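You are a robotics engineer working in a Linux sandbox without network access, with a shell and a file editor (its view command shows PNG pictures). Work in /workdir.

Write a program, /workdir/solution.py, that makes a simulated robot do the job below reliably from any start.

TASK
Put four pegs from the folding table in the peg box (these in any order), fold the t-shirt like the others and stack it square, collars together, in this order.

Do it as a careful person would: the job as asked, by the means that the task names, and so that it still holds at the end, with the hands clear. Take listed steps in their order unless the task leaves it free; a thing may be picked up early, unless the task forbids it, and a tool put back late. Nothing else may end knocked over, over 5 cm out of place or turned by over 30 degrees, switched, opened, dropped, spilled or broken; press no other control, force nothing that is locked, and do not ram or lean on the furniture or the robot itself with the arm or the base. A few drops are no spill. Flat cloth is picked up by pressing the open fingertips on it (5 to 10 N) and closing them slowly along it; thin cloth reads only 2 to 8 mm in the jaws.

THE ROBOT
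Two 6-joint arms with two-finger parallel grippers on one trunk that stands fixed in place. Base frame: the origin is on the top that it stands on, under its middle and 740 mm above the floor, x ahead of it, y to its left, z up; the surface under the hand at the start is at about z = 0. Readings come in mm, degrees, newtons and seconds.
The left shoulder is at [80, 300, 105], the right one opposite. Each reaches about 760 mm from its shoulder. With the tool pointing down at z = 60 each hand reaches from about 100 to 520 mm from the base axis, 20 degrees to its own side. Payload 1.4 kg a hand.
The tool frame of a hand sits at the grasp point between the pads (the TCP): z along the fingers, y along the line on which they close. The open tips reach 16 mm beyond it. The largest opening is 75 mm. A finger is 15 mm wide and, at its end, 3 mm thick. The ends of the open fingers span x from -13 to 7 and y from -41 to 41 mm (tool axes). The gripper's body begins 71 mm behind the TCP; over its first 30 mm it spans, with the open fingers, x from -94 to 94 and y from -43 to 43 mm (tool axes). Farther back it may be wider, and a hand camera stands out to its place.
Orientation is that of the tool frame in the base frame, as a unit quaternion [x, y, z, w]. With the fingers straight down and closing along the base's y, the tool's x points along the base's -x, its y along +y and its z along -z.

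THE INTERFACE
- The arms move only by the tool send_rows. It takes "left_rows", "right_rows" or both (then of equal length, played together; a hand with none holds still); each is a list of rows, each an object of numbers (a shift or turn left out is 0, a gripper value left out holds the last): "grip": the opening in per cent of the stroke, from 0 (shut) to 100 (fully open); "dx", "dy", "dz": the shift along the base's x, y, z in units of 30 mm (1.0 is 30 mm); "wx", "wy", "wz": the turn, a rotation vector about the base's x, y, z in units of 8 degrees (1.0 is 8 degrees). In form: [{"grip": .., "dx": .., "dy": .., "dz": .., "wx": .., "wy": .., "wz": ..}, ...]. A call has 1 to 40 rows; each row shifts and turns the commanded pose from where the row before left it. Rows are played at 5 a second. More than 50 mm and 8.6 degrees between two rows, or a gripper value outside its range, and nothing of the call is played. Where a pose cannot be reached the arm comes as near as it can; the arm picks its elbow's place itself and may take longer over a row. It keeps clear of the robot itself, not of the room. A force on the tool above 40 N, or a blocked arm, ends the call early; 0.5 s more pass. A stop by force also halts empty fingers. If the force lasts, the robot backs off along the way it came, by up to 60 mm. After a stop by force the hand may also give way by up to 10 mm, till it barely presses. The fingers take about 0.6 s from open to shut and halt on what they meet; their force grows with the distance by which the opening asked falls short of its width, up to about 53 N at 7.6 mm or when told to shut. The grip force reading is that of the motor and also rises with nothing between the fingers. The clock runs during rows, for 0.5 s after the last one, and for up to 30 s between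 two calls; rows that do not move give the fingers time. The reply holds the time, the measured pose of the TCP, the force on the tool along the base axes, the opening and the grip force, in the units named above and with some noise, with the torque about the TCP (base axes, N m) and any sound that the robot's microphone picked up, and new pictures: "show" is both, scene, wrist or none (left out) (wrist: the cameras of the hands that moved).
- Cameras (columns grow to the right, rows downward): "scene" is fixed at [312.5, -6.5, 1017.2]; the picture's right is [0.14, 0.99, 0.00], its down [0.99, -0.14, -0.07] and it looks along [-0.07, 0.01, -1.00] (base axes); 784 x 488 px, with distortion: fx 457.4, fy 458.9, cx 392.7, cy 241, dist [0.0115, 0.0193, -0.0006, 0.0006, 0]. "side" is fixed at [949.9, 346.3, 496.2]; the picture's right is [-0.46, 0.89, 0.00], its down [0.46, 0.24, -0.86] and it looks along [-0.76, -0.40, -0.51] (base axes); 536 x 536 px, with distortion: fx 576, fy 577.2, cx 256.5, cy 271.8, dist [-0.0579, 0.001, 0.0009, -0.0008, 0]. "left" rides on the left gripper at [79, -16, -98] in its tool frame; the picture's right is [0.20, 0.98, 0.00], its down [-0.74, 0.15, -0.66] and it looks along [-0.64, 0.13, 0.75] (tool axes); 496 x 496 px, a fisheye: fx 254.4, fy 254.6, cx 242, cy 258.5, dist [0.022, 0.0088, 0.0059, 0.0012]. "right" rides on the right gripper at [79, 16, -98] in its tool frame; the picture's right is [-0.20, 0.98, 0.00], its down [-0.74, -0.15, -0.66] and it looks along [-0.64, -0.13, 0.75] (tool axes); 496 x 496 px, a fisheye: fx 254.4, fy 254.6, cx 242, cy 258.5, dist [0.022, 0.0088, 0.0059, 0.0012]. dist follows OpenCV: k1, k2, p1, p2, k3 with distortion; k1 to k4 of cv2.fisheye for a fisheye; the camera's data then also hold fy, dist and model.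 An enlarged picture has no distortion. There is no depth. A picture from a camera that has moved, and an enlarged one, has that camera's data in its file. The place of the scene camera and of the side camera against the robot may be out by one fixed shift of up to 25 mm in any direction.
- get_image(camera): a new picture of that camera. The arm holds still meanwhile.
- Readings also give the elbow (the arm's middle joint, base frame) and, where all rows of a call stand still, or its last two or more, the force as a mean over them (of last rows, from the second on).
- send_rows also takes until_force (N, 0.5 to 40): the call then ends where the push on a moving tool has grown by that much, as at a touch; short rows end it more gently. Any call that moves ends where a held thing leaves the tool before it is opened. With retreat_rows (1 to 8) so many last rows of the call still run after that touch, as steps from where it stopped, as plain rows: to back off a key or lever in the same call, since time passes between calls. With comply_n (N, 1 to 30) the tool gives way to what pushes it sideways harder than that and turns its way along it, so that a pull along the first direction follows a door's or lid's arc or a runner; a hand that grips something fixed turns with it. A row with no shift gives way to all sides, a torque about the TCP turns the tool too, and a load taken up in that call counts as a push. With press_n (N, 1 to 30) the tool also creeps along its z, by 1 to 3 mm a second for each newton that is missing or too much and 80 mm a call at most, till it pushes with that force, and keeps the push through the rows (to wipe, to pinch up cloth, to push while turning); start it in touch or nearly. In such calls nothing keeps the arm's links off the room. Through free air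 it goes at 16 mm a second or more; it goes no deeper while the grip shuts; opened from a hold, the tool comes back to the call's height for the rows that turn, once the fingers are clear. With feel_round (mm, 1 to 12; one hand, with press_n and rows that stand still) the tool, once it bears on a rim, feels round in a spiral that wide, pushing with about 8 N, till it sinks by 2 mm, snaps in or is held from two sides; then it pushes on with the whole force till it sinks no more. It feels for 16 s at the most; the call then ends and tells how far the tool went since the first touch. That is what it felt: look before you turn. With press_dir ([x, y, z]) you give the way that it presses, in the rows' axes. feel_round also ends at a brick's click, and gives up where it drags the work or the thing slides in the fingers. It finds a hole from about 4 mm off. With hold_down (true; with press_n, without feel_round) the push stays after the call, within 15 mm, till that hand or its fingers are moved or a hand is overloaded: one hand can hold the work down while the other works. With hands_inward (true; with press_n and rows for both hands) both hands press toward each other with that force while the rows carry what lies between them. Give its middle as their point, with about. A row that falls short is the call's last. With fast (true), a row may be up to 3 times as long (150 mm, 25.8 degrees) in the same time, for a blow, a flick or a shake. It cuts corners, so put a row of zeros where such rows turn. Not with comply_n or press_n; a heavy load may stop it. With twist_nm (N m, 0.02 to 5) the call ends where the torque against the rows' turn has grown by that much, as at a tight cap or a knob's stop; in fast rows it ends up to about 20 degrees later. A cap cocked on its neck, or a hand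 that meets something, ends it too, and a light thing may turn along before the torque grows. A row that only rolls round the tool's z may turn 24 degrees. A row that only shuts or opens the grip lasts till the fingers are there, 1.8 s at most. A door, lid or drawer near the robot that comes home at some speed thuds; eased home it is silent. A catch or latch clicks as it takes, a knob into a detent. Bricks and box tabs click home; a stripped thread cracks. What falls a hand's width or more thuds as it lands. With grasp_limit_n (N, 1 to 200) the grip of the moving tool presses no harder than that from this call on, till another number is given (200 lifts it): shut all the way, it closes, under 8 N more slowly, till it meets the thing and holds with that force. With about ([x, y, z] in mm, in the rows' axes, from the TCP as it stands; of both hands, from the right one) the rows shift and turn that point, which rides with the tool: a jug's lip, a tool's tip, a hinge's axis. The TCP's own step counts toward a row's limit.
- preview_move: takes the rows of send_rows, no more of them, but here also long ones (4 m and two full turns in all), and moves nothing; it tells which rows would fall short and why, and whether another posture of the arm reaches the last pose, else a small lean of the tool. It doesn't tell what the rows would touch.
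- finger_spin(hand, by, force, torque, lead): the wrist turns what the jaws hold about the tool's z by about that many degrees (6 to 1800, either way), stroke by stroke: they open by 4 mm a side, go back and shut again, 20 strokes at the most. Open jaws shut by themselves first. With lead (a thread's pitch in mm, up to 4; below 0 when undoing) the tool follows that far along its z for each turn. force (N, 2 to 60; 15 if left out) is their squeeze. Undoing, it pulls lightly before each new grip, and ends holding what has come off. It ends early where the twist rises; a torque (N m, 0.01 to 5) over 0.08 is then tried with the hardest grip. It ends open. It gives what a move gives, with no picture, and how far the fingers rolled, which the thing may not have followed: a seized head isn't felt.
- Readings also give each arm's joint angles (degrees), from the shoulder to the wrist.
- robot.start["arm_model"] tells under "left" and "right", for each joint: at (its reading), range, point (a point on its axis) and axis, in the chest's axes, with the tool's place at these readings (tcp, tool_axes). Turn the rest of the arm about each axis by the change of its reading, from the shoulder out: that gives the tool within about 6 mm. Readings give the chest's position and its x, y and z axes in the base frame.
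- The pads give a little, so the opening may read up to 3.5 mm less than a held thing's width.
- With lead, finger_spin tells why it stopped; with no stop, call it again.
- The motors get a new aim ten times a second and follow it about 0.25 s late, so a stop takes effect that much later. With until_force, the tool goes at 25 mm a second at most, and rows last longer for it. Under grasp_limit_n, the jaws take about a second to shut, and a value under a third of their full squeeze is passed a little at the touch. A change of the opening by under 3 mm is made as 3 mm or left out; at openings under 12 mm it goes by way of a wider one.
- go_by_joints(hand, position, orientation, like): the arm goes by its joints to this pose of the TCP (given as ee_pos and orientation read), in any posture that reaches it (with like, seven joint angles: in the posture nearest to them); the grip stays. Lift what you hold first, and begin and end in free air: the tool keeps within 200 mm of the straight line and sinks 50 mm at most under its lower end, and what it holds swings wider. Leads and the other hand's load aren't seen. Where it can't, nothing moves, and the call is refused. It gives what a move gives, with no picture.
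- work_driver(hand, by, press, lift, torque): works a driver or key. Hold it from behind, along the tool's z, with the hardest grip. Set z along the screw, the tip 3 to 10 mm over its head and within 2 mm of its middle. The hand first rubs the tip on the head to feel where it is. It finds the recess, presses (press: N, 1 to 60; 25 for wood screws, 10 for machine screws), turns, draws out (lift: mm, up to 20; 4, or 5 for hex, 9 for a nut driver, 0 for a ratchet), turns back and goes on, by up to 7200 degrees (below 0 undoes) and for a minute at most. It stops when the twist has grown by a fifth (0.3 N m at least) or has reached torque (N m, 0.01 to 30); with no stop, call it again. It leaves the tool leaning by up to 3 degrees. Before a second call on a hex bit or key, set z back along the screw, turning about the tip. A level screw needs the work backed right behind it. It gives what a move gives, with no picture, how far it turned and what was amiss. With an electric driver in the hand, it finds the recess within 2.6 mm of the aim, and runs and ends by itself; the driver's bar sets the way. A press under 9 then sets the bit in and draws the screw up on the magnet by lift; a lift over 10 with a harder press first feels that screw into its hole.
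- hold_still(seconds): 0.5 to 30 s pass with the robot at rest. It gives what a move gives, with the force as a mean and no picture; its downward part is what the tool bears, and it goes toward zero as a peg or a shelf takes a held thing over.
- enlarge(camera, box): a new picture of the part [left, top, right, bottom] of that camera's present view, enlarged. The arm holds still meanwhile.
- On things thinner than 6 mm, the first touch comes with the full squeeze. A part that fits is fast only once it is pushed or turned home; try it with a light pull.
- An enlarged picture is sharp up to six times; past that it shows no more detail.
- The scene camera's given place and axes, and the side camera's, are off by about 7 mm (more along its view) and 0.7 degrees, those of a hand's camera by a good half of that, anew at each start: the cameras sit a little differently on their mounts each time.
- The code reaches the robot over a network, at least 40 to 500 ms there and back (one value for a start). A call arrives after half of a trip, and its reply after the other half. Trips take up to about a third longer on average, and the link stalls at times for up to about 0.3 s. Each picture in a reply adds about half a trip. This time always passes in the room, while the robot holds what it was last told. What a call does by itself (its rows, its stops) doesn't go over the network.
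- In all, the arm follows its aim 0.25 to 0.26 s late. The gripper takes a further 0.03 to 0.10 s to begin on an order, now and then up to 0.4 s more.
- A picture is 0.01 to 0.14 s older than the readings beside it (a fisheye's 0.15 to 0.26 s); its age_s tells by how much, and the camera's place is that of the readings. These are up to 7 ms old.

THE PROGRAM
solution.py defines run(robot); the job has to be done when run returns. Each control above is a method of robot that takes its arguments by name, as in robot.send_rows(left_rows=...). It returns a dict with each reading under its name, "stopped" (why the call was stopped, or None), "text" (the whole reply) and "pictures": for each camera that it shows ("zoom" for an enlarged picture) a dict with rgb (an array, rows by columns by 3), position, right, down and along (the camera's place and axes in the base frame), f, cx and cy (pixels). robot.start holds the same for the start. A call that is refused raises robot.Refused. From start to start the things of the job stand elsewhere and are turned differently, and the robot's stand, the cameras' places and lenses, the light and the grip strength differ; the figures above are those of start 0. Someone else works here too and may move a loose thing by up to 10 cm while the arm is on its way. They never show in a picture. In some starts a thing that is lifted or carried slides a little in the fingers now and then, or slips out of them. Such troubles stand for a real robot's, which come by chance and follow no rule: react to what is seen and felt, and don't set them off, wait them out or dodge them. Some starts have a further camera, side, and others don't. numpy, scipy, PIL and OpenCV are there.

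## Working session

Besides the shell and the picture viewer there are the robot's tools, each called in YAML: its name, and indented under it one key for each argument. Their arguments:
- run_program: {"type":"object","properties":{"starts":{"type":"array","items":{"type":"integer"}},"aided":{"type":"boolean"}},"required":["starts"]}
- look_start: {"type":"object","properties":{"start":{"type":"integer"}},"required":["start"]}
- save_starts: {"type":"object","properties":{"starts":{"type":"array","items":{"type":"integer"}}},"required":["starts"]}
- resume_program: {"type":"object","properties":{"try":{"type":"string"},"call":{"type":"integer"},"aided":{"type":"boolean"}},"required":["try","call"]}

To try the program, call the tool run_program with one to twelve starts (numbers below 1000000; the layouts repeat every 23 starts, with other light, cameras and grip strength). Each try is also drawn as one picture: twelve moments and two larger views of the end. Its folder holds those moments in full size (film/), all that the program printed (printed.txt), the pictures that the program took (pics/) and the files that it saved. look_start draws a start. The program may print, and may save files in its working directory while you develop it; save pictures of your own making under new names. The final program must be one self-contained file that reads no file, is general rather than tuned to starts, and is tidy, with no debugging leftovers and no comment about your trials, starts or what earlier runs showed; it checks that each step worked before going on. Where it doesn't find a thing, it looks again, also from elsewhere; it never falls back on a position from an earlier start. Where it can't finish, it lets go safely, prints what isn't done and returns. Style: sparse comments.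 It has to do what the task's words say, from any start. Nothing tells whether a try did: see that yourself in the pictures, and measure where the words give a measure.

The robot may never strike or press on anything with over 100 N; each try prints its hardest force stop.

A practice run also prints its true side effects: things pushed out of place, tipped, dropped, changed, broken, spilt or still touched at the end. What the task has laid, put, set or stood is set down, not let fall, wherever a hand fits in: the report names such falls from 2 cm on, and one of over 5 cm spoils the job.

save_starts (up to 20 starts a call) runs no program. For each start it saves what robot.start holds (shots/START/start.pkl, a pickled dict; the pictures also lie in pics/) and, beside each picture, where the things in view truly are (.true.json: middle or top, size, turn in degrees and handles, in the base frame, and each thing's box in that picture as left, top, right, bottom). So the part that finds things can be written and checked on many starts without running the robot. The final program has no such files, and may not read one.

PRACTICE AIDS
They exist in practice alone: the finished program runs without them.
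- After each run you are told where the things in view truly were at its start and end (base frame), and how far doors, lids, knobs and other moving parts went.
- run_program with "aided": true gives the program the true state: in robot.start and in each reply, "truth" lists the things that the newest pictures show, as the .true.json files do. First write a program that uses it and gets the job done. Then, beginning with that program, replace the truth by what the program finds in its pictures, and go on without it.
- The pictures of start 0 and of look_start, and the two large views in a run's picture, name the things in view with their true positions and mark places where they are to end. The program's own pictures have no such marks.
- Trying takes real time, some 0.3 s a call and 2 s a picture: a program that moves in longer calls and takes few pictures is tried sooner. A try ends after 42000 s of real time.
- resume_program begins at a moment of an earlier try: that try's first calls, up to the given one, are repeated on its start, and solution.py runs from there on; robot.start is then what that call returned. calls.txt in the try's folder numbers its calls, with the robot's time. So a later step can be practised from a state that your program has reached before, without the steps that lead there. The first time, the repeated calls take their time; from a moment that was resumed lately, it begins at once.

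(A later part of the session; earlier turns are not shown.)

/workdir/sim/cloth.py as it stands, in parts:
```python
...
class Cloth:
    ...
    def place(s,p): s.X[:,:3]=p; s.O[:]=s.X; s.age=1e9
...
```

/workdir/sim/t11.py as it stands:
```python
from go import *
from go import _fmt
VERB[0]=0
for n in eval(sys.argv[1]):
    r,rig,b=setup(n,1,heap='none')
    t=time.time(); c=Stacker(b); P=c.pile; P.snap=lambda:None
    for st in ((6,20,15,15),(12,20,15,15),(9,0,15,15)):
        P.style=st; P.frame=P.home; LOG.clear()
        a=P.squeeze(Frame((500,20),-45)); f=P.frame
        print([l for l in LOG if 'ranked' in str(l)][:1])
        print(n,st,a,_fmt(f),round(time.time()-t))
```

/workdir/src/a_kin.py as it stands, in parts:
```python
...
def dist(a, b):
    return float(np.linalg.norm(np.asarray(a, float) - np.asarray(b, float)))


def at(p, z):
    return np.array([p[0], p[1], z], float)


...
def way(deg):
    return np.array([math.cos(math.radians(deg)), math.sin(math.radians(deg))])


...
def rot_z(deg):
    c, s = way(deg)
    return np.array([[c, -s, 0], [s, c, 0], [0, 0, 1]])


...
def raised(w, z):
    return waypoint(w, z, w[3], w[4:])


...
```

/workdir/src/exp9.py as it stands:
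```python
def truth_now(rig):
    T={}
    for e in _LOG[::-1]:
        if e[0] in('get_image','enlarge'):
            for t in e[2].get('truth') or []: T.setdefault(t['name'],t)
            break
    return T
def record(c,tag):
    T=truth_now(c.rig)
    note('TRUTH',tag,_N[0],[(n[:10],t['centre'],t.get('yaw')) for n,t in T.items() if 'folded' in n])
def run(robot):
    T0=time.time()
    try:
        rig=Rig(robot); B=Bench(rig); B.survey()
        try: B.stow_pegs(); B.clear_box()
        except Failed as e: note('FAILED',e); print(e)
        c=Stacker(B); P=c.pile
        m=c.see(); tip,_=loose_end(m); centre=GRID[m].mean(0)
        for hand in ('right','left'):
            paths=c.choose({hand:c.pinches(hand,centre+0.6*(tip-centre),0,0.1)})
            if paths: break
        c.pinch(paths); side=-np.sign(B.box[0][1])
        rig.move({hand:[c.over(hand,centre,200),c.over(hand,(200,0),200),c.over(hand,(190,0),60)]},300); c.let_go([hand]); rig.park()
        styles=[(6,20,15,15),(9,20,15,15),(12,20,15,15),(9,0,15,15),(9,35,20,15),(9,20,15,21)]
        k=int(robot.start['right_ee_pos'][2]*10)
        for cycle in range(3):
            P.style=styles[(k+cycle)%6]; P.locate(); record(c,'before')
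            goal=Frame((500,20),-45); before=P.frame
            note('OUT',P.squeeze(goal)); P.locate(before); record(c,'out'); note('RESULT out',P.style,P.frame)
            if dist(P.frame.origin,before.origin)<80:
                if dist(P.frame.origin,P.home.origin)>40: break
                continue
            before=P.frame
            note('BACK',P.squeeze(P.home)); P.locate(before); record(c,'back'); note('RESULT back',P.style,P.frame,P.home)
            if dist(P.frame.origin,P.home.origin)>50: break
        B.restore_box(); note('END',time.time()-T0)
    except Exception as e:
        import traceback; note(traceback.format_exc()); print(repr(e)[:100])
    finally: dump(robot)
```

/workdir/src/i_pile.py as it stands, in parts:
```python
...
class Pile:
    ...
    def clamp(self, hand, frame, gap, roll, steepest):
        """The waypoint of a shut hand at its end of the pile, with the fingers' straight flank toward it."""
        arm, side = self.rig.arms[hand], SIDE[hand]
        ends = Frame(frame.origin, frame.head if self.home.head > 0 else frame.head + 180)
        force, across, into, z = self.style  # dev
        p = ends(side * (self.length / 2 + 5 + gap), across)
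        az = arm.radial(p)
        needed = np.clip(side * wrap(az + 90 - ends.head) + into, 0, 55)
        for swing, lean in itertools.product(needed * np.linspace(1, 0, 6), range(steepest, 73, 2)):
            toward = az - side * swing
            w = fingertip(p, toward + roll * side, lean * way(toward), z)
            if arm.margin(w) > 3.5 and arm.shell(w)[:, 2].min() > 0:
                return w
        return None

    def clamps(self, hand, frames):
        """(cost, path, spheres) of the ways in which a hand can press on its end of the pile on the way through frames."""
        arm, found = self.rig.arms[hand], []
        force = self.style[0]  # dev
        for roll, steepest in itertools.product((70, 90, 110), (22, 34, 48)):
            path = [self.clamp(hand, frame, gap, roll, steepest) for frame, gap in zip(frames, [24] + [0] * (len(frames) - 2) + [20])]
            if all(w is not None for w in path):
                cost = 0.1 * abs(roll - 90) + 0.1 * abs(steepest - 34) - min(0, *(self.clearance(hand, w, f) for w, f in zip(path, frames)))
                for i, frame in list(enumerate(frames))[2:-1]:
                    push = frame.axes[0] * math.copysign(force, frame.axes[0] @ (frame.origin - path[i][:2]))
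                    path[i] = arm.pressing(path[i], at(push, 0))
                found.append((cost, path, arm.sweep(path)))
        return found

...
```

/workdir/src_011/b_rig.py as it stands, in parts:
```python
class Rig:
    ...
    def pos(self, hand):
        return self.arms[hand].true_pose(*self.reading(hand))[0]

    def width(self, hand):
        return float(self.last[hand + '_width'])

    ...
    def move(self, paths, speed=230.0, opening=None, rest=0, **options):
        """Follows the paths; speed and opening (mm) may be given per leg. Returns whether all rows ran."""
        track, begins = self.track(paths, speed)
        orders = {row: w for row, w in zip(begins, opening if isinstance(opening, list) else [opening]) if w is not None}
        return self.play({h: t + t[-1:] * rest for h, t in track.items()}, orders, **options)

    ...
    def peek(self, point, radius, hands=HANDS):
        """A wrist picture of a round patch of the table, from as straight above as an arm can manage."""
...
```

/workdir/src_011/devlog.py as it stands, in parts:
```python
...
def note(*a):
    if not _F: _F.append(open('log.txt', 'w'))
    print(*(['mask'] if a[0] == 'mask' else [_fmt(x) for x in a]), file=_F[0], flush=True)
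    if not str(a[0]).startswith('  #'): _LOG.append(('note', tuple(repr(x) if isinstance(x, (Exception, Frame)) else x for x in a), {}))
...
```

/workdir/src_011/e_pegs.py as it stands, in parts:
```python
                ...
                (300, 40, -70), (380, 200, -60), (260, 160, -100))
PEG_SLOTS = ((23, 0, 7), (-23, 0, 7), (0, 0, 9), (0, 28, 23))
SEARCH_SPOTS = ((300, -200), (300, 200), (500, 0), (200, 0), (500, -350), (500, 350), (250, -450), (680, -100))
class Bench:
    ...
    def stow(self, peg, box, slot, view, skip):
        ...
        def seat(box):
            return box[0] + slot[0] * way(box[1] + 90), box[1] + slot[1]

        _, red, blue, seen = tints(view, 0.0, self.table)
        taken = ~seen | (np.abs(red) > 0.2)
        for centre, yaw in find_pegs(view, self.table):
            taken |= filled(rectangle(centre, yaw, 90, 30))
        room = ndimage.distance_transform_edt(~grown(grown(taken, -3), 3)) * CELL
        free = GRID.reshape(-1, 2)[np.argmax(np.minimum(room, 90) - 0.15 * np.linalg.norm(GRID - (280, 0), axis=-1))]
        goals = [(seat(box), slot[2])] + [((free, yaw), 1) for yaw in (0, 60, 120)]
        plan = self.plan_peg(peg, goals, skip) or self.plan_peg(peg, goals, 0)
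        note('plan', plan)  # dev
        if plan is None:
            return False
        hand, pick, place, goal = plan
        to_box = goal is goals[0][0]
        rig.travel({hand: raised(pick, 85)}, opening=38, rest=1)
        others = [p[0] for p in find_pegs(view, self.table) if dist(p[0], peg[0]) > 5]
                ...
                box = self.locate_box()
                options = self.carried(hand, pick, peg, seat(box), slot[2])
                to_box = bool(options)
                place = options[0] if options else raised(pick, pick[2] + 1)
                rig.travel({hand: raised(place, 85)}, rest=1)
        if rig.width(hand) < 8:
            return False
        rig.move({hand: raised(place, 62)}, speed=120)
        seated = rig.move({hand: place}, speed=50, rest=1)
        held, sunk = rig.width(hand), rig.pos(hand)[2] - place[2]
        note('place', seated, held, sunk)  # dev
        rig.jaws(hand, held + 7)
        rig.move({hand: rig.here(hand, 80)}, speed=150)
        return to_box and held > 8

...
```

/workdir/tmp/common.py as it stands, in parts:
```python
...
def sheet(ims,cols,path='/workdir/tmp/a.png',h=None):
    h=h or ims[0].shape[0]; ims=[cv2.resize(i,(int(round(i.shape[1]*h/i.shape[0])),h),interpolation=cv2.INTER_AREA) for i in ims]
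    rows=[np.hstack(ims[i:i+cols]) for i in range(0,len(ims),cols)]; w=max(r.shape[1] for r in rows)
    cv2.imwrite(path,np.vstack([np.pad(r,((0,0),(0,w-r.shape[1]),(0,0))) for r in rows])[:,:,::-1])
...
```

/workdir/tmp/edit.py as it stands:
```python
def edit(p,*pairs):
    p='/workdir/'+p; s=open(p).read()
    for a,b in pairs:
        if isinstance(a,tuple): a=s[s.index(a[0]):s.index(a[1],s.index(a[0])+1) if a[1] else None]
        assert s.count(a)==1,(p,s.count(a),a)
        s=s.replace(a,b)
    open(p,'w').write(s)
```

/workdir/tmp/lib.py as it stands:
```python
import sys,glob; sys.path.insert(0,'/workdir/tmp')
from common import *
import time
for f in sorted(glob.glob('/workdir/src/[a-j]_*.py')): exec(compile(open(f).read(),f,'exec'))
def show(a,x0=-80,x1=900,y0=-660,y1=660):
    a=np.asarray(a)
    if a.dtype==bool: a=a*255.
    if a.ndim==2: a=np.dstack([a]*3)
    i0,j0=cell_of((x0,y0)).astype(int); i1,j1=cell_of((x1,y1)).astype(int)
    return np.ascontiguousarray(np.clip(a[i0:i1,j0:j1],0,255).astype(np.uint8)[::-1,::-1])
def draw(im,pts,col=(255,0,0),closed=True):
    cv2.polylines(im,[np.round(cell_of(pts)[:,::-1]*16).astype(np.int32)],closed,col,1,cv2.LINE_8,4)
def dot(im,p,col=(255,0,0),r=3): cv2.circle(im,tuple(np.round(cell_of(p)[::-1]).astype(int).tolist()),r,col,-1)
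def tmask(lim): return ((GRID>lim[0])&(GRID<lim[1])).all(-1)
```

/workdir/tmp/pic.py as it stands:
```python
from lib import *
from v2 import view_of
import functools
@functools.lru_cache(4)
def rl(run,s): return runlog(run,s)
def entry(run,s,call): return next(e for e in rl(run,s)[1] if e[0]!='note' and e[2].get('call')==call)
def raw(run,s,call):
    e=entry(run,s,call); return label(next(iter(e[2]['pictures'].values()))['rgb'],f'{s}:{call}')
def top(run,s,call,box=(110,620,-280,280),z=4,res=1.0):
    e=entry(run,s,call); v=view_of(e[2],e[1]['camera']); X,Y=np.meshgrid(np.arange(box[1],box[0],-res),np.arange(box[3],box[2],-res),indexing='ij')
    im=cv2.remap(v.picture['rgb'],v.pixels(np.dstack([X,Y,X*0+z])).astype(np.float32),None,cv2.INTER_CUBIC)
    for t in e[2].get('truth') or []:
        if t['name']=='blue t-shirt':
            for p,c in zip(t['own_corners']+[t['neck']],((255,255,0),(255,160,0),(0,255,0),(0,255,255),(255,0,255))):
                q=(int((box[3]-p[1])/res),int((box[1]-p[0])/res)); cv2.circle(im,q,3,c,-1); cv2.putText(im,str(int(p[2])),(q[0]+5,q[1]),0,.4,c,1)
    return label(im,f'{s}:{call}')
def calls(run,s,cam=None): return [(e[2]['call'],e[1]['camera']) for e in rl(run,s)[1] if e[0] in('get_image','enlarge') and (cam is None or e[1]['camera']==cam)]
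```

run_program:
  starts: [4,8,10,11,19,22,31,34,42,45]
  aided: true

```text
start 4: the program ran to its end; ended at 254 s after 155 calls; force stops 0; side effects: tee pile was pushed out of place; picture: runs/013_start4/film.png
truly, at the start (base frame, mm): peg middle [287.0, -275.0, 8.0], turned 127.0 degrees; peg box inside top [248.0, 8.0, 5.0], turned 121.0 degrees; peg middle [490.0, -218.0, 8.0], turned -20.0 degrees; peg middle [422.0, 99.0, 8.0], turned -76.0 degrees; peg middle [391.0, -265.0, 8.0], turned -149.0 degrees; blue t-shirt middle [465.0, -107.0, 33.0], its own corners (two of the hem, then the upper outer ends) [[474.0, -125.0, 21.0], [479.0, -104.0, 1.0], [405.0, -90.0, 1.0], [569.0, -79.0, 7.0]], the middle of its top edge [467.0, -44.0, 1.0], 20% lying open; peg box middle [248.0, 8.0, 20.0], turned 121.0 degrees; folded yellow t-shirt middle [681.0, -121.0, 31.0], turned -20.0 degrees; folded red t-shirt middle [689.0, -115.0, 10.0], turned -23.0 degrees
truly, at the end (base frame, mm): peg middle [224.0, -6.0, 13.0], turned -61.0 degrees; peg box inside top [248.0, 13.0, 5.0], turned 121.0 degrees; peg middle [270.0, 23.0, 13.0], turned -58.0 degrees; peg middle [246.0, 10.0, 13.0], turned -59.0 degrees; peg middle [243.0, 9.0, 29.0], turned -31.0 degrees; blue t-shirt middle [220.0, -97.0, 22.0], its own corners (two of the hem, then the upper outer ends) [[191.0, -58.0, 31.0], [255.0, -148.0, 36.0], [284.0, -169.0, 12.0], [324.0, -124.0, 46.0]], the middle of its top edge [311.0, -106.0, 29.0], 22% lying open; peg box middle [248.0, 13.0, 20.0], turned 121.0 degrees; folded yellow t-shirt middle [502.0, 20.0, 10.0], turned 42.0 degrees; folded red t-shirt middle [692.0, -111.0, 10.0], turned -26.0 degrees

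start 8: the program ran to its end; ended at 249 s after 162 calls; force stops 0; side effects: tee pile was pushed out of place; picture: runs/013_start8/film.png
truly, at the start (base frame, mm): peg middle [180.0, -117.0, 8.0], turned -127.0 degrees; peg box inside top [182.0, 40.0, 5.0], turned 23.0 degrees; peg middle [229.0, 241.0, 8.0], turned -106.0 degrees; peg middle [304.0, -251.0, 8.0], turned -21.0 degrees; peg middle [537.0, -281.0, 8.0], turned -81.0 degrees; blue t-shirt middle [489.0, -122.0, 32.0], its own corners (two of the hem, then the upper outer ends) [[498.0, -139.0, 21.0], [502.0, -118.0, 1.0], [427.0, -108.0, 1.0], [591.0, -90.0, 7.0]], the middle of its top edge [487.0, -60.0, 1.0], 19% lying open; peg box middle [182.0, 40.0, 20.0], turned 23.0 degrees; folded yellow t-shirt middle [710.0, -77.0, 31.0], turned -30.0 degrees; folded red t-shirt middle [717.0, -73.0, 10.0], turned -33.0 degrees
truly, at the end (base frame, mm): peg middle [166.0, 66.0, 13.0], turned -156.0 degrees; peg box inside top [174.0, 43.0, 5.0], turned 24.0 degrees; peg middle [182.0, 12.0, 13.0], turned -160.0 degrees; peg middle [172.0, 41.0, 13.0], turned 23.0 degrees; peg middle [174.0, 47.0, 29.0], turned -129.0 degrees; blue t-shirt middle [292.0, -42.0, 20.0], its own corners (two of the hem, then the upper outer ends) [[230.0, -5.0, 15.0], [350.0, -73.0, 42.0], [380.0, -99.0, 2.0], [404.0, 6.0, 17.0]], the middle of its top edge [393.0, -15.0, 19.0], 26% lying open; peg box middle [174.0, 43.0, 20.0], turned 24.0 degrees; folded yellow t-shirt middle [500.0, 61.0, 10.0], turned 38.0 degrees

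start 10: the program ran to its end; ended at 275 s after 160 calls; force stops 2, the hardest at 40 N; side effects: tee pile was pushed out of place; picture: runs/013_start10/film.png
truly, at the start (base frame, mm): peg middle [106.0, 19.0, 8.0], turned 172.0 degrees; peg box inside top [266.0, 156.0, 5.0], turned 75.0 degrees; peg middle [524.0, -296.0, 8.0], turned -22.0 degrees; peg middle [170.0, -230.0, 8.0], turned 175.0 degrees; peg middle [276.0, -232.0, 8.0], turned -116.0 degrees; blue t-shirt middle [452.0, -53.0, 32.0], its own corners (two of the hem, then the upper outer ends) [[454.0, -72.0, 21.0], [467.0, -55.0, 1.0], [403.0, -14.0, 1.0], [559.0, -66.0, 7.0]], the middle of its top edge [477.0, 5.0, 1.0], 20% lying open; peg box middle [266.0, 156.0, 20.0], turned 75.0 degrees; folded yellow t-shirt middle [706.0, -101.0, 31.0], turned -12.0 degrees; folded red t-shirt middle [719.0, -93.0, 10.0], turned -15.0 degrees
truly, at the end (base frame, mm): peg middle [297.0, 155.0, 13.0], turned -105.0 degrees; peg box inside top [265.0, 160.0, 5.0], turned 75.0 degrees; peg middle [238.0, 174.0, 13.0], turned -109.0 degrees; peg middle [266.0, 166.0, 13.0], turned -105.0 degrees; peg middle [264.0, 163.0, 29.0], turned 103.0 degrees; blue t-shirt middle [295.0, 16.0, 19.0], its own corners (two of the hem, then the upper outer ends) [[247.0, 41.0, 16.0], [361.0, 6.0, 48.0], [395.0, -15.0, 1.0], [354.0, 109.0, 10.0]], the middle of its top edge [401.0, 54.0, 27.0], 28% lying open; peg box middle [265.0, 160.0, 20.0], turned 75.0 degrees; folded yellow t-shirt middle [566.0, 16.0, 24.0], turned 13.0 degrees

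start 11: the program ran to its end; ended at 290 s after 153 calls; force stops 0; side effects: tee pile was pushed out of place; picture: runs/013_start11/film.png
truly, at the start (base frame, mm): peg middle [513.0, -254.0, 8.0], turned 125.0 degrees; peg box inside top [275.0, -20.0, 5.0], turned 93.0 degrees; peg middle [390.0, 167.0, 8.0], turned -151.0 degrees; peg middle [142.0, 140.0, 8.0], turned -156.0 degrees; peg middle [181.0, -95.0, 8.0], turned -81.0 degrees; blue t-shirt middle [458.0, -80.0, 32.0], its own corners (two of the hem, then the upper outer ends) [[472.0, -94.0, 21.0], [470.0, -72.0, 1.0], [395.0, -84.0, 1.0], [547.0, -20.0, 7.0]], the middle of its top edge [439.0, -21.0, 1.0], 19% lying open; peg box middle [275.0, -20.0, 20.0], turned 93.0 degrees; folded yellow t-shirt middle [691.0, -65.0, 31.0], turned -14.0 degrees; folded red t-shirt middle [702.0, -57.0, 10.0], turned -17.0 degrees
truly, at the end (base frame, mm): peg middle [237.0, -22.0, 13.0], turned -88.0 degrees; peg box inside top [273.0, -21.0, 5.0], turned 93.0 degrees; peg middle [306.0, -18.0, 13.0], turned -81.0 degrees; peg middle [271.0, -23.0, 13.0], turned 94.0 degrees; peg middle [273.0, -20.0, 29.0], turned 121.0 degrees; blue t-shirt middle [356.0, 53.0, 22.0], its own corners (two of the hem, then the upper outer ends) [[302.0, 85.0, 15.0], [244.0, 78.0, 2.0], [504.0, -52.0, 8.0], [405.0, 48.0, 1.0]], the middle of its top edge [417.0, 21.0, 2.0], 26% lying open; peg box middle [273.0, -21.0, 20.0], turned 93.0 degrees; folded red t-shirt middle [702.0, -51.0, 10.0], turned -16.0 degrees

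start 19: the program ran to its end; ended at 273 s after 253 calls; force stops 0; side effects: tee pile was pushed out of place; picture: runs/013_start19/film.png
truly, at the start (base frame, mm): peg middle [143.0, -108.0, 8.0], turned 178.0 degrees; peg box inside top [147.0, 118.0, 5.0], turned -162.0 degrees; peg middle [314.0, -187.0, 8.0], turned 67.0 degrees; peg middle [453.0, 156.0, 8.0], turned -123.0 degrees; peg middle [116.0, -190.0, 8.0], turned -109.0 degrees; blue t-shirt middle [460.0, -86.0, 32.0], its own corners (two of the hem, then the upper outer ends) [[474.0, -100.0, 21.0], [472.0, -79.0, 1.0], [397.0, -88.0, 1.0], [550.0, -29.0, 7.0]], the middle of its top edge [443.0, -26.0, 1.0], 20% lying open; peg box middle [147.0, 118.0, 20.0], turned -162.0 degrees; folded yellow t-shirt middle [720.0, -133.0, 31.0], turned 11.0 degrees; folded red t-shirt middle [719.0, -119.0, 10.0], turned 9.0 degrees
truly, at the end (base frame, mm): peg middle [142.0, 150.0, 13.0], turned -157.0 degrees; peg box inside top [148.0, 118.0, 5.0], turned -162.0 degrees; peg middle [161.0, 86.0, 13.0], turned -158.0 degrees; peg middle [150.0, 117.0, 13.0], turned -162.0 degrees; peg middle [153.0, 119.0, 29.0], turned 47.0 degrees; blue t-shirt middle [228.0, -37.0, 24.0], its own corners (two of the hem, then the upper outer ends) [[305.0, -25.0, 21.0], [318.0, -13.0, 2.0], [166.0, 28.0, 8.0], [269.0, 27.0, 1.0]], the middle of its top edge [207.0, 27.0, 13.0], 23% lying open; peg box middle [148.0, 118.0, 20.0], turned -162.0 degrees; folded yellow t-shirt middle [467.0, 81.0, 10.0], turned 41.0 degrees

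start 22: the program ran to its end; ended at 253 s after 153 calls; force stops 0; side effects: none; picture: runs/013_start22/film.png
truly, at the start (base frame, mm): peg middle [191.0, -172.0, 8.0], turned -173.0 degrees; peg box inside top [352.0, 116.0, 5.0], turned 68.0 degrees; peg middle [428.0, -258.0, 8.0], turned 67.0 degrees; peg middle [146.0, -58.0, 8.0], turned -62.0 degrees; peg middle [240.0, -12.0, 8.0], turned 116.0 degrees; blue t-shirt middle [447.0, -51.0, 32.0], its own corners (two of the hem, then the upper outer ends) [[461.0, -65.0, 21.0], [459.0, -44.0, 1.0], [384.0, -55.0, 1.0], [536.0, 8.0, 7.0]], the middle of its top edge [428.0, 8.0, 1.0], 19% lying open; peg box middle [352.0, 116.0, 20.0], turned 68.0 degrees; folded yellow t-shirt middle [681.0, -71.0, 31.0], turned 29.0 degrees; folded red t-shirt middle [686.0, -59.0, 10.0], turned 26.0 degrees
truly, at the end (base frame, mm): peg middle [321.0, 126.0, 13.0], turned 63.0 degrees; peg box inside top [351.0, 111.0, 5.0], turned 67.0 degrees; peg middle [380.0, 98.0, 13.0], turned -116.0 degrees; peg middle [352.0, 113.0, 13.0], turned -112.0 degrees; peg middle [351.0, 115.0, 29.0], turned 94.0 degrees; blue t-shirt middle [442.0, -20.0, 24.0], its own corners (two of the hem, then the upper outer ends) [[425.0, 35.0, 20.0], [381.0, 34.0, 2.0], [507.0, -152.0, 1.0], [484.0, -34.0, 8.0]], the middle of its top edge [519.0, -71.0, 2.0], 21% lying open; peg box middle [351.0, 111.0, 20.0], turned 67.0 degrees; folded yellow t-shirt middle [630.0, 8.0, 31.0], turned 28.0 degrees; folded red t-shirt middle [660.0, -13.0, 10.0], turned 12.0 degrees

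start 31: the program ran to its end; ended at 264 s after 160 calls; force stops 0; side effects: tee pile was pushed out of place; picture: runs/013_start31/film.png
truly, at the start (base frame, mm): peg middle [180.0, -117.0, 8.0], turned -127.0 degrees; peg box inside top [182.0, 40.0, 5.0], turned 23.0 degrees; peg middle [229.0, 241.0, 8.0], turned -106.0 degrees; peg middle [304.0, -251.0, 8.0], turned -21.0 degrees; peg middle [537.0, -281.0, 8.0], turned -81.0 degrees; blue t-shirt middle [489.0, -122.0, 32.0], its own corners (two of the hem, then the upper outer ends) [[498.0, -139.0, 21.0], [502.0, -118.0, 1.0], [427.0, -108.0, 1.0], [591.0, -90.0, 7.0]], the middle of its top edge [487.0, -60.0, 1.0], 19% lying open; peg box middle [182.0, 40.0, 20.0], turned 23.0 degrees; folded yellow t-shirt middle [710.0, -77.0, 31.0], turned -30.0 degrees; folded red t-shirt middle [717.0, -73.0, 10.0], turned -33.0 degrees
truly, at the end (base frame, mm): peg middle [168.0, 63.0, 13.0], turned -156.0 degrees; peg box inside top [175.0, 40.0, 5.0], turned 25.0 degrees; peg middle [185.0, 14.0, 13.0], turned -158.0 degrees; peg middle [178.0, 39.0, 13.0], turned 25.0 degrees; peg middle [181.0, 43.0, 29.0], turned -128.0 degrees; blue t-shirt middle [298.0, -47.0, 20.0], its own corners (two of the hem, then the upper outer ends) [[255.0, -18.0, 33.0], [344.0, -90.0, 50.0], [383.0, -97.0, 12.0], [414.0, -12.0, 37.0]], the middle of its top edge [404.0, -32.0, 35.0], 24% lying open; peg box middle [175.0, 40.0, 20.0], turned 25.0 degrees

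start 34: the program ran to its end; ended at 284 s after 158 calls; force stops 0; side effects: tee pile was pushed out of place; tee pile was pushed out of place; line peg is still touched; picture: runs/013_start34/film.png
truly, at the start (base frame, mm): peg middle [513.0, -254.0, 8.0], turned 125.0 degrees; peg box inside top [275.0, -20.0, 5.0], turned 93.0 degrees; peg middle [390.0, 167.0, 8.0], turned -151.0 degrees; peg middle [142.0, 140.0, 8.0], turned -156.0 degrees; peg middle [181.0, -95.0, 8.0], turned -81.0 degrees; blue t-shirt middle [458.0, -80.0, 32.0], its own corners (two of the hem, then the upper outer ends) [[472.0, -94.0, 21.0], [470.0, -72.0, 1.0], [395.0, -84.0, 1.0], [547.0, -20.0, 7.0]], the middle of its top edge [439.0, -21.0, 1.0], 19% lying open; peg box middle [275.0, -20.0, 20.0], turned 93.0 degrees; folded yellow t-shirt middle [691.0, -65.0, 31.0], turned -14.0 degrees; folded red t-shirt middle [702.0, -57.0, 10.0], turned -17.0 degrees
truly, at the end (base frame, mm): peg middle [244.0, -21.0, 13.0], turned -85.0 degrees; peg box inside top [268.0, -18.0, 5.0], turned 95.0 degrees; peg middle [285.0, -17.0, 13.0], turned -85.0 degrees; peg middle [109.0, 609.0, 176.0], turned -100.0 degrees; peg middle [266.0, -19.0, 29.0], turned 120.0 degrees; blue t-shirt middle [357.0, 54.0, 23.0], its own corners (two of the hem, then the upper outer ends) [[304.0, 99.0, 15.0], [250.0, 92.0, 2.0], [487.0, -54.0, 2.0], [406.0, 41.0, 1.0]], the middle of its top edge [428.0, 15.0, 2.0], 24% lying open; peg box middle [268.0, -18.0, 20.0], turned 95.0 degrees

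start 42: the program ran to its end; ended at 266 s after 251 calls; force stops 0; side effects: tee pile was pushed out of place; picture: runs/013_start42/film.png
truly, at the start (base frame, mm): peg middle [143.0, -108.0, 8.0], turned 178.0 degrees; peg box inside top [147.0, 118.0, 5.0], turned -162.0 degrees; peg middle [314.0, -187.0, 8.0], turned 67.0 degrees; peg middle [453.0, 156.0, 8.0], turned -123.0 degrees; peg middle [116.0, -190.0, 8.0], turned -109.0 degrees; blue t-shirt middle [460.0, -86.0, 32.0], its own corners (two of the hem, then the upper outer ends) [[474.0, -100.0, 21.0], [472.0, -79.0, 1.0], [397.0, -88.0, 1.0], [550.0, -29.0, 7.0]], the middle of its top edge [443.0, -26.0, 1.0], 20% lying open; peg box middle [147.0, 118.0, 20.0], turned -162.0 degrees; folded yellow t-shirt middle [720.0, -133.0, 31.0], turned 11.0 degrees; folded red t-shirt middle [719.0, -119.0, 10.0], turned 9.0 degrees
truly, at the end (base frame, mm): peg middle [141.0, 151.0, 13.0], turned -169.0 degrees; peg box inside top [143.0, 118.0, 5.0], turned -162.0 degrees; peg middle [152.0, 89.0, 13.0], turned -170.0 degrees; peg middle [146.0, 120.0, 13.0], turned -162.0 degrees; peg middle [147.0, 124.0, 29.0], turned 46.0 degrees; blue t-shirt middle [239.0, -33.0, 26.0], its own corners (two of the hem, then the upper outer ends) [[196.0, -15.0, 32.0], [309.0, -70.0, 38.0], [312.0, -68.0, 1.0], [354.0, -20.0, 19.0]], the middle of its top edge [335.0, -20.0, 28.0], 20% lying open; peg box middle [143.0, 118.0, 20.0], turned -162.0 degrees; folded yellow t-shirt middle [475.0, 56.0, 10.0], turned 34.0 degrees

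start 45: the program ran to its end; ended at 261 s after 157 calls; force stops 0; side effects: tee pile was pushed out of place; tee pile was pushed out of place; picture: runs/013_start45/film.png
truly, at the start (base frame, mm): peg middle [191.0, -172.0, 8.0], turned -173.0 degrees; peg box inside top [352.0, 116.0, 5.0], turned 68.0 degrees; peg middle [428.0, -258.0, 8.0], turned 67.0 degrees; peg middle [146.0, -58.0, 8.0], turned -62.0 degrees; peg middle [240.0, -12.0, 8.0], turned 116.0 degrees; blue t-shirt middle [447.0, -51.0, 32.0], its own corners (two of the hem, then the upper outer ends) [[461.0, -65.0, 21.0], [459.0, -44.0, 1.0], [384.0, -55.0, 1.0], [536.0, 8.0, 7.0]], the middle of its top edge [428.0, 8.0, 1.0], 19% lying open; peg box middle [352.0, 116.0, 20.0], turned 68.0 degrees; folded yellow t-shirt middle [681.0, -71.0, 31.0], turned 29.0 degrees; folded red t-shirt middle [686.0, -59.0, 10.0], turned 26.0 degrees
truly, at the end (base frame, mm): peg middle [346.0, 120.0, 13.0], turned 69.0 degrees; peg box inside top [363.0, 109.0, 5.0], turned 69.0 degrees; peg middle [397.0, 102.0, 13.0], turned -109.0 degrees; peg middle [366.0, 106.0, 13.0], turned -113.0 degrees; peg middle [367.0, 112.0, 29.0], turned 98.0 degrees; blue t-shirt middle [229.0, -35.0, 24.0], its own corners (two of the hem, then the upper outer ends) [[291.0, -8.0, 21.0], [305.0, 1.0, 1.0], [152.0, 9.0, 1.0], [277.0, 24.0, 11.0]], the middle of its top edge [193.0, 15.0, 2.0], 23% lying open; peg box middle [363.0, 109.0, 20.0], turned 69.0 degrees; folded yellow t-shirt middle [582.0, 1.0, 31.0], turned 40.0 degrees; folded red t-shirt middle [647.0, 66.0, 10.0], turned -12.0 degrees
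```

```bash
cd /workdir; for s in 4 8 10 11 19 22 45; do echo "== $s"; grep -E "^(SNAP|squeeze)" runs/013_start$s/log.txt | sed -e 's/\.[0-9]*//g' -e 's/{.*//' -e 's/, /,/g' | head -6; done; grep -n -B3 -A22 "^slide" runs/013_start34/log.txt | tail -32 | cut -c1-170 | grep -v "# shirt"
```

```text
== 4
squeeze [9,0,15,15] [[682,-124],-107] [[500,20],-45] 
SNAP [['y',[682,-123],-110],['r',[687,-124],-112]] [[714,-25,21],[650,-222,18]] [[5,7],[-2,-7]]
SNAP [['r',[685,-119],-112],['y',[645,-90],-96]] [[640,8,18],[636,-189,19]] [[5,4],[5,-6]]
SNAP [['r',[683,-117],-112],['y',[595,-48],-79]] [[561,37,18],[612,-141,20]] [[5,2],[-3,-5]]
SNAP [['r',[680,-111],-115],['y',[553,-8],-66]] [[494,70,22],[592,-98,18]] [[3,3],[-9,-8]]
SNAP [['y',[507,30],-53],['r',[680,-111],-115]] [[433,91,28],[564,-49,7]] [[-0,3],[-5,-5]]
== 8
squeeze [6,20,15,15] [[709,-81],-118] [[500,20],-45] 
SNAP [['r',[717,-74],-123],['y',[709,-79],-120]] [[750,19,14],[639,-166,21]] [[5,3],[-3,-4]]
SNAP [['y',[664,-62],-103],['r',[712,-71],-121]] [[662,44,15],[621,-158,20]] [[17,-0],[2,-3]]
SNAP [['y',[615,-34],-85],['r',[712,-71],-121]] [[577,64,17],[597,-134,16]] [[8,-0],[4,-2]]
SNAP [['y',[563,-5],-69],['r',[711,-70],-122]] [[500,74,23],[572,-102,16]] [[9,0],[3,-2]]
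SNAP [['y',[513,24],-51],['r',[711,-70],-122]] [[423,81,20],[553,-69,12]] [[1,1],[2,-3]]
== 10
squeeze [9,35,20,15] [[708,-104],-99] [[500,20],-45] 
SNAP [['y',[709,-106],-100],['r',[720,-95],-104]] [[689,2,19],[662,-198,16]] [[-3,9],[9,-7]]
SNAP [['y',[665,-78],-86],['r',[714,-84],-107]] [[611,14,19],[641,-173,19]] [[11,0],[13,-6]]
SNAP [['y',[615,-43],-75],['r',[707,-74],-111]] [[542,31,29],[608,-137,20]] [[7,2],[-5,-4]]
SNAP [['y',[575,-5],-71],['r',[701,-66],-113]] [[478,54,28],[574,-108,19]] [[7,2],[2,-6]]
SNAP [['y',[537,33],-68],['r',[700,-66],-113]] [[423,63,37],[536,-70,8]] [[-1,4],[-3,-4]]
== 11
squeeze [12,20,15,15] [[687,-65],-102] [[500,20],-45] 
SNAP [['r',[703,-57],-107],['y',[697,-69],-100]] [[682,32,17],[647,-156,22]] [[2,9],[-4,-10]]
SNAP [['y',[652,-38],-81],['r',[699,-53],-105]] [[599,38,9],[628,-129,20]] [[1,7],[10,-6]]
SNAP [['y',[622,57],-85],['r',[699,-52],-105]] [[539,26,49],[576,-62,25]] [[7,-3],[2,1]]
SNAP [['y',[621,62],-91],['r',[699,-52],-105]] [[489,43,67],[537,-44,22]] [[2,-0],[-14,-3]]
SNAP [['y',[621,62],-92],['r',[699,-52],-105]] [[441,59,75],[502,-21,19]] [[2,-1],[-6,-1]]
== 19
squeeze [9,0,15,15] [[716,-133],-77] [[500,20],-45] 
SNAP [['y',[720,-130],-79],['r',[719,-119],-81]] [[691,-34,23],[737,-230,13]] [[-14,12],[2,-5]]
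SNAP [['r',[716,-110],-82],['y',[673,-91],-72]] [[629,-4,19],[696,-183,16]] [[-12,9],[7,-6]]
SNAP [['r',[713,-95],-88],['y',[618,-51],-63]] [[561,26,19],[654,-138,16]] [[1,3],[0,-6]]
SNAP [['r',[708,-83],-98],['y',[566,-13],-55]] [[502,52,31],[610,-91,17]] [[5,1],[6,-3]]
SNAP [['y',[509,26],-51],['r',[707,-81],-99]] [[439,89,30],[558,-48,3]] [[0,1],[3,-4]]
== 22
squeeze [9,0,15,15] [[680,-71],-59] [[500,20],-45] 
SNAP [['r',[686,-57],-64],['y',[682,-69],-60]] [[626,18,23],[732,-156,14]] [[-7,8],[10,-7]]
SNAP [['r',[677,-44],-65],['y',[643,-42],-56]] [[581,32,24],[694,-124,18]] [[2,3],[-7,-6]]
SNAP [['r',[669,-36],-67],['y',[598,-17],-52]] [[533,48,28],[650,-93,19]] [[2,1],[11,-3]]
SNAP [['r',[653,-24],-74],['y',[556,8],-48]] [[486,67,30],[612,-67,19]] [[0,3],[2,-4]]
SNAP [['r',[640,-16],-77],['y',[513,32],-45]] [[434,88,26],[572,-46,19]] [[1,0],[-4,-5]]
== 45
squeeze [9,0,15,15] [[686,-74],-60] [[500,20],-45] 
SNAP [['r',[685,-56],-64],['y',[687,-72],-62]] [[640,14,28],[735,-157,11]] [[-4,8],[-14,-5]]
SNAP [['r',[661,-12],-71],['y',[650,-47],-59]] [[593,31,30],[691,-127,2]] [[7,1],[2,-6]]
SNAP [['y',[611,-17],-57],['r',[644,19],-80]] [[546,54,32],[646,-100,0]] [[1,3],[1,-5]]
SNAP [['y',[567,11],-54],['r',[645,43],-93]] [[497,71,38],[601,-70,4]] [[2,3],[6,-5]]
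SNAP [['y',[521,37],-49],['r',[640,55],-105]] [[445,88,37],[561,-43,7]] [[3,3],[16,-4]]
199-  #113 t=206.9 +51s send_rows 5 r[503, -34, 28] w4.8 F[-3, -2, 3]
200-  #114 t=210.9 +78s send_rows 16 r[194, 2, 63] w4.1 F[-1, -2, 0]
201-  #115 t=212.7 +26s send_rows 4 r[195, 1, 115] w26.2 F[0, -1, -3]
202-  #116 t=216.5 +7s send_rows 15 r[119, -599, 202] w26.2 F[0, 1, -1]
203-  #117 t=None +2s get_image scene 
205-pile at [687.6, -67.5] 77.29 218.68 177.03 [[683.3, -64.6], -102.81]
206-TRUTH before 117 []
207-ranked [3.11, 4.6, 4.86, 5.67, 6.06]
208-  #118 t=None +2s preview_move   every row is in reach
209-squeeze [12, 20, 15, 15] [[687.6, -67.5], -102.71] [[500.0, 20.0], -45.0] {'left': [[684.0, 50.1, 23.7, 62.3, 42.5, -22.3], [635.1, -36.0, 38.6, 51.7, 34.3, -38.2], [
--
270-pile at [711.6, 83.2] 66.54 219.5 176.88 [[683.3, -64.6], -102.81]
271-TRUTH back 149 []
272-RESULT back [12, 20, 15, 15] [[711.6, 83.2], -113.46] [[683.3, -64.6], -102.81]
273:slide [[31.0, -124.0], 180.0] [[269.9, -21.1], 93.42]
274-  #150 t=None +2s preview_move   every row is in reach
275-  #151 t=271.0 +8s send_rows 15 r[97, -123, 94] w32.0 F[0, 1, 1]
276-  #152 t=None +2s get_image right 
278-box [[29.3, -115.5], 182.15] [[31.0, -124.0], 180.0]
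279-  #153 t=273.5 +5s send_rows 6 r[97, -122, 40] w32.0 F[0, 0, 3]
280-wall 0 [-0.1, 2.2, -0.7]
281-  #154 t=276.4 +8s send_rows 1 r[97, -122, 39] w4.6 F[0, 0, 0]
282-  #155 t=280.9 +39s send_rows 19 r[272, -87, 39] w4.6 F[-1, -1, 0]
283-  #156 t=282.1 +12s send_rows 1 r[273, -86, 39] w21.6 F[-2, 0, 1]
284-  #157 t=283.5 +3s send_rows 3 r[275, -85, 94] w21.6 F[1, 1, -1]
285-  #158 t=None +2s get_image right 
287-box [[267.0, -17.0], 95.34] [[269.9, -21.1], 93.42]
288:slide [[269.9, -21.1], 93.42] [[269.9, -21.1], 93.42]
289-END 894.88
```

```bash
cd /workdir; grep -n -E "^(pegs|place|touch|plan|wall|slide|hover|box )|send_rows.* l\[" runs/013_start34/log.txt | sed -n 8,62p | sed -e 's/\.[0-9]*,/,/g' | cut -c1-135
```

```text
29:  #15 t=30.8 +6s send_rows 15 l[115, 603, 198] w0.0 F[0, 2, 2]
66:  #34 t=76.9 +5s send_rows 14 l[442, 68, 300] w0.0 F[-1, 1, -2]
70:  #36 t=81.0 +5s send_rows 14 l[119, 604, 199] w0.0 F[0, 4, 2]
73:pegs 0 [[273, -21.5], 93.1] [[[140, 139.8], -156.66], [[178, -97.4], 98.98], [[390, 166.7], -151.86], [[511, -254.7], 124.81]]
75:plan ['right', [178, -97, 18, 99, -0, 0.0], [250, -22, 25, 93, 0, 0.0], [[250, -22.8], 93.1]]
79:hover [[2, 3.8]]
82:touch [-0, -0, -0.3]
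88:box [[2, -0.9], 0.32]
91:place True 15.2 1.44
97:pegs 1 [[269, -21.2], 93.32] [[[141, 140.0], -156.75], [[390, 167.0], -151.48], [[511, -254.6], 124.76]]
99:plan ['left', [141, 140, 18, -156, 0, -0.0], [292, -19, 25, -86, 0, 0.0], [[292, -19.9], 93.32]]
100:  #54 t=109.7 +6s send_rows 19 l[136, 135, 85] w38.0 F[2, -3, 3]
103:hover [[-1, -1.1]]
104:  #56 t=111.5 +2s send_rows 2 l[136, 135, 46] w38.0 F[0, 0, 2]
105:  #57 t=113.2 +2s send_rows 5 l[135, 134, 22] w38.2 F[-2, 0, 12]
106:touch [-6, -6, 3.6]
107:  #58 t=114.4 +2s send_rows 2 l[136, 136, 22] w38.0 F[-1, 0, -2]
108:  #59 t=115.5 +2s send_rows 1 l[137, 134, 23] w15.0 F[0, -1, 0]
109:  #60 t=119.6 +11s send_rows 16 l[289, -25, 86] w15.0 F[-2, 2, -1]
112:box [[-1, 2.2], -0.77]
113:  #62 t=121.1 +2s send_rows 1 l[288, -24, 63] w15.0 F[4, -6, 2]
114:  #63 t=122.8 +4s send_rows 5 l[287, -24, 28] w15.0 F[-1, 1, -1]
115:place True 15.0 3.1
116:  #64 t=124.0 +2s send_rows 1 l[287, -25, 27] w22.1 F[0, -1, 0]
117:  #65 t=125.1 +2s send_rows 2 l[287, -24, 74] w22.1 F[-3, 4, -2]
118:  #66 t=128.9 +5s send_rows 15 l[108, 596, 200] w22.1 F[0, -7, -5]
121:pegs 2 [[269, -21.2], 93.32] [[[390, 166.7], -151.7], [[511, -254.6], 124.56]]
123:plan ['left', [390, 166, 18, 28, 0, 0.0], [269, -21, 27, -86, 0, 0.0], [[269, -21.2], 93.32]]
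124:  #69 t=133.1 +5s send_rows 11 l[395, 166, 87] w38.0 F[2, 0, 1]
127:hover [[3, 0.4]]
128:  #71 t=134.8 +2s send_rows 2 l[395, 165, 49] w38.0 F[-4, 1, 1]
129:  #72 t=136.6 +3s send_rows 5 l[393, 165, 17] w38.0 F[1, -1, 4]
130:touch [3, -1, -1.0]
131:  #73 t=137.6 +2s send_rows 1 l[393, 165, 17] w38.0 F[-1, 0, -1]
132:  #74 t=138.7 +2s send_rows 1 l[392, 166, 18] w15.2 F[0, 1, 0]
133:  #75 t=144.0 +12s send_rows 22 l[273, -21, 88] w15.2 F[-1, 2, 0]
136:box [[-1, 0.5], -0.93]
137:  #77 t=145.5 +3s send_rows 1 l[272, -21, 65] w15.2 F[1, -3, 0]
138:  #78 t=147.2 +5s send_rows 5 l[272, -23, 40] w15.2 F[2, -5, 7]
139:place True 15.2 13.4
140:  #79 t=148.8 +4s send_rows 1 l[272, -22, 40] w22.3 F[0, -2, 6]
141:  #80 t=149.9 +3s send_rows 2 l[272, -22, 80] w22.3 F[0, 0, -1]
142:  #81 t=153.7 +8s send_rows 15 l[117, 597, 201] w22.3 F[0, -1, -1]
145:pegs 3 [[270, -21.2], 93.56] [[[511, -254.5], 124.7]]
147:plan ['right', [511, -254, 18, -55, 0, 0.0], [270, -21, 41, -58, 0, 0.0], [[270, -21.2], 121.56]]
151:hover [[1, 0.3]]
154:touch [0, 0, -3.0]
160:box [[-0, 1.8], -0.36]
163:place True 15.0 1.41
169:pegs 4 [[269, -21.1], 93.39] []
172:slide [[269, -21.1], 93.42] [[31, -124.0], 180.0]
177:box [[271, -20.2], 93.9] [[269, -21.1], 93.42]
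179:wall 0 [1, -0, -0.2]
186:box [[27, -118.6], 180.92] [[31, -124.0], 180.0]
187:slide [[31, -124.0], 180.0] [[31, -124.0], 180.0]
```

```bash
cd /workdir/tmp; cat > q.py <<'E'
from pic import *
print(calls('013',34)[-32:])
ims=[raw('013',34,76)]+[top('013',34,c,(190,350,-100,60),20,0.32) for c in (67,82,85,89) if (c,'scene') in calls('013',34) or (c,'right') in calls('013',34)]
import glob
f=sorted(glob.glob('/workdir/runs/013_start34/film/*')); print(f[-3:])
ims+=[cv2.imread(f[-1])[:,:,::-1]]
sheet(ims,3,h=450)
E
python3 q.py
```

```text
[(37, 'scene'), (40, 'right'), (46, 'right'), (52, 'scene'), (55, 'left'), (61, 'left'), (67, 'scene'), (70, 'left'), (76, 'left'), (82, 'scene'), (85, 'right'), (91, 'right'), (97, 'scene'), (98, 'scene'), (101, 'right'), (107, 'right'), (109, 'scene'), (117, 'scene'), (121, 'right'), (123, 'right'), (125, 'right'), (127, 'right'), (129, 'right'), (133, 'scene'), (137, 'right'), (139, 'right'), (141, 'right'), (143, 'right'), (145, 'right'), (149, 'scene'), (152, 'right'), (158, 'right')]
['/workdir/runs/013_start34/film/09_217s.png', '/workdir/runs/013_start34/film/10_243s.png', '/workdir/runs/013_start34/film/11_284s.png']
```

View /workdir/tmp/a.png

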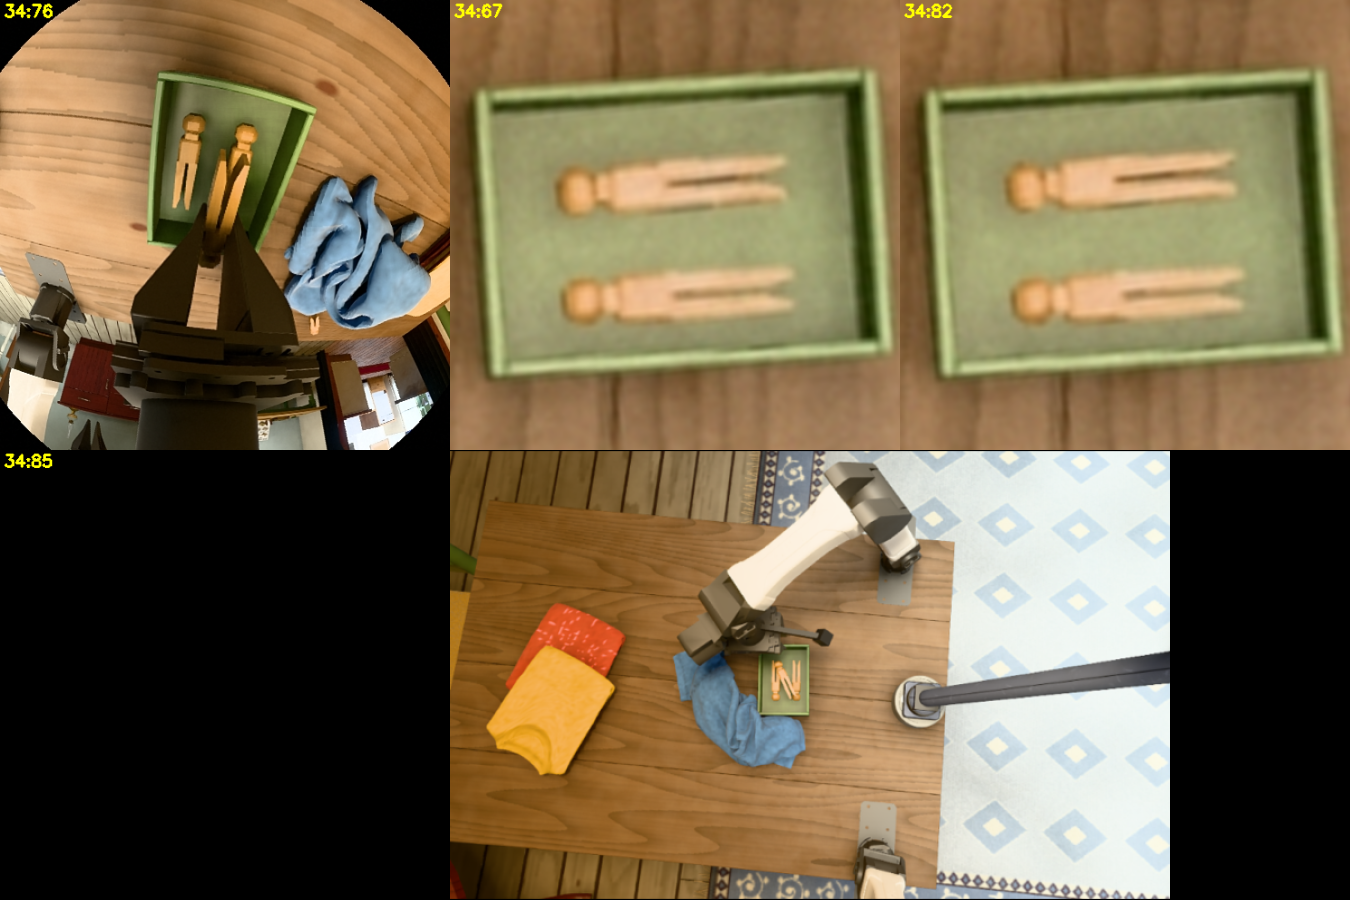

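```bash
cd /workdir/tmp; cat > q.py <<'E'
from edit import edit
edit('src/i_pile.py',
("        force, across, into, z = self.style  # dev\n","        force, across, into, down, _ = self.style  # dev\n"),
("lean * way(toward), z)","lean * way(toward), 4)"),
("itertools.product((70, 90, 110), (22, 34, 48))","itertools.product((70, 90, 110), self.style[4] + np.array([0, 8]))"),
(" + 0.1 * abs(steepest - 34) "," "),
("at(push, 0))","at(push, -self.style[3]))"),
)
edit('src/exp9.py',(("        styles=","        k=int"),"        styles=[(9,10,20,2,52),(12,10,20,2,52),(9,10,20,5,52),(12,20,20,5,52),(9,10,20,2,36),(7,10,25,0,52)]\n"),
("if dist(P.frame.origin,before.origin)<80:","if split(c): break\n            if dist(P.frame.origin,before.origin)<80:"),
("if dist(P.frame.origin,P.home.origin)>50: break","if dist(P.frame.origin,P.home.origin)>50 or split(c): break"),
("def run(robot):","""def split(c):
    c.rig.peek(c.pile.frame.origin,170); record(c,'split'); T=[t['centre'] for n,t in truth_now(c.rig).items() if 'folded' in n]
    return len(T)<2 or dist(T[0][:2],T[1][:2])>40
def run(robot):"""))
edit('src/e_pegs.py',
("box[0] + slot[0] * way(box[1] + 90), box[1] + slot[1]","box[0] + rot_z(box[1])[:2, :2] @ slot[:2], box[1] + slot[2]"),
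("[(seat(box), slot[2])]","[(seat(box), slot[3])]"),("seat(box), slot[2])","seat(box), slot[3])"),
("""        seated = rig.move({hand: place}, speed=50, rest=1)
        held, sunk = rig.width(hand), rig.pos(hand)[2] - place[2]
        note('place', seated, held, sunk)  # dev
""","""        rig.move({hand: place}, speed=50, rest=1)
        held, height = rig.width(hand), rig.pos(hand)[2]
        note('place', held, height - place[2])  # dev
        if height > place[2] + 6:
            rig.move({hand: raised(place, height)})
"""))
edit('src/d_things.py',("((23, 0, 7), (-23, 0, 7), (0, 0, 9), (0, 28, 23))","((0, 20, 0, 7), (0, -20, 0, 7), (17, 0, 48, 23), (-17, 0, 48, 23))")) if 'PEG_SLOTS' in open('../src/d_things.py').read() else edit('src/e_pegs.py',("((23, 0, 7), (-23, 0, 7), (0, 0, 9), (0, 28, 23))","((0, 20, 0, 7), (0, -20, 0, 7), (17, 0, 48, 23), (-17, 0, 48, 23))"))
E
python3 q.py; cd ../sim; sed -i 's/for st in .*/for st in ((9,10,20,2,52),(12,20,20,5,52),(9,10,20,2,36)):/; s/print(\[l for l in LOG.*/print(np.round([l for l in LOG if "ranked" in str(l)][0][1]),end="")/' t11.py; python3 t11.py '(4,8,19,22)' 2>&1 | cut -c1-220; cd ..; ./build.sh exp9
```

```text
[0. 0. 2. 2. 3.]4 (9, 10, 20, 2, 52) True [[500, 20], -45.0] 12
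[0. 0. 2. 2. 3.]4 (12, 20, 20, 5, 52) True [[500, 20], -45.0] 12
[1. 3. 3. 5. 5.]4 (9, 10, 20, 2, 36) True [[500, 20], -45.0] 13
[15. 15. 17. 18.]8 (9, 10, 20, 2, 52) True [[500, 20], -45.0] 12
[10. 10. 12. 13.]8 (12, 20, 20, 5, 52) True [[500, 20], -45.0] 13
[16. 17. 17. 18. 20.]8 (9, 10, 20, 2, 36) True [[500, 20], -45.0] 13
[0. 0. 2. 2. 2.]19 (9, 10, 20, 2, 52) True [[500, 20], -45.0] 12
[0. 0. 2. 2. 2.]19 (12, 20, 20, 5, 52) True [[500, 20], -45.0] 12
[1. 2. 2. 3. 3.]19 (9, 10, 20, 2, 36) True [[500, 20], -45.0] 13
[2. 2. 4. 4. 6.]22 (9, 10, 20, 2, 52) True [[500, 20], -45.0] 12
[2. 2. 4. 4. 6.]22 (12, 20, 20, 5, 52) True [[500, 20], -45.0] 13
[2. 2. 4. 4. 4.]22 (9, 10, 20, 2, 36) True [[500, 20], -45.0] 13
1918 solution.py
```

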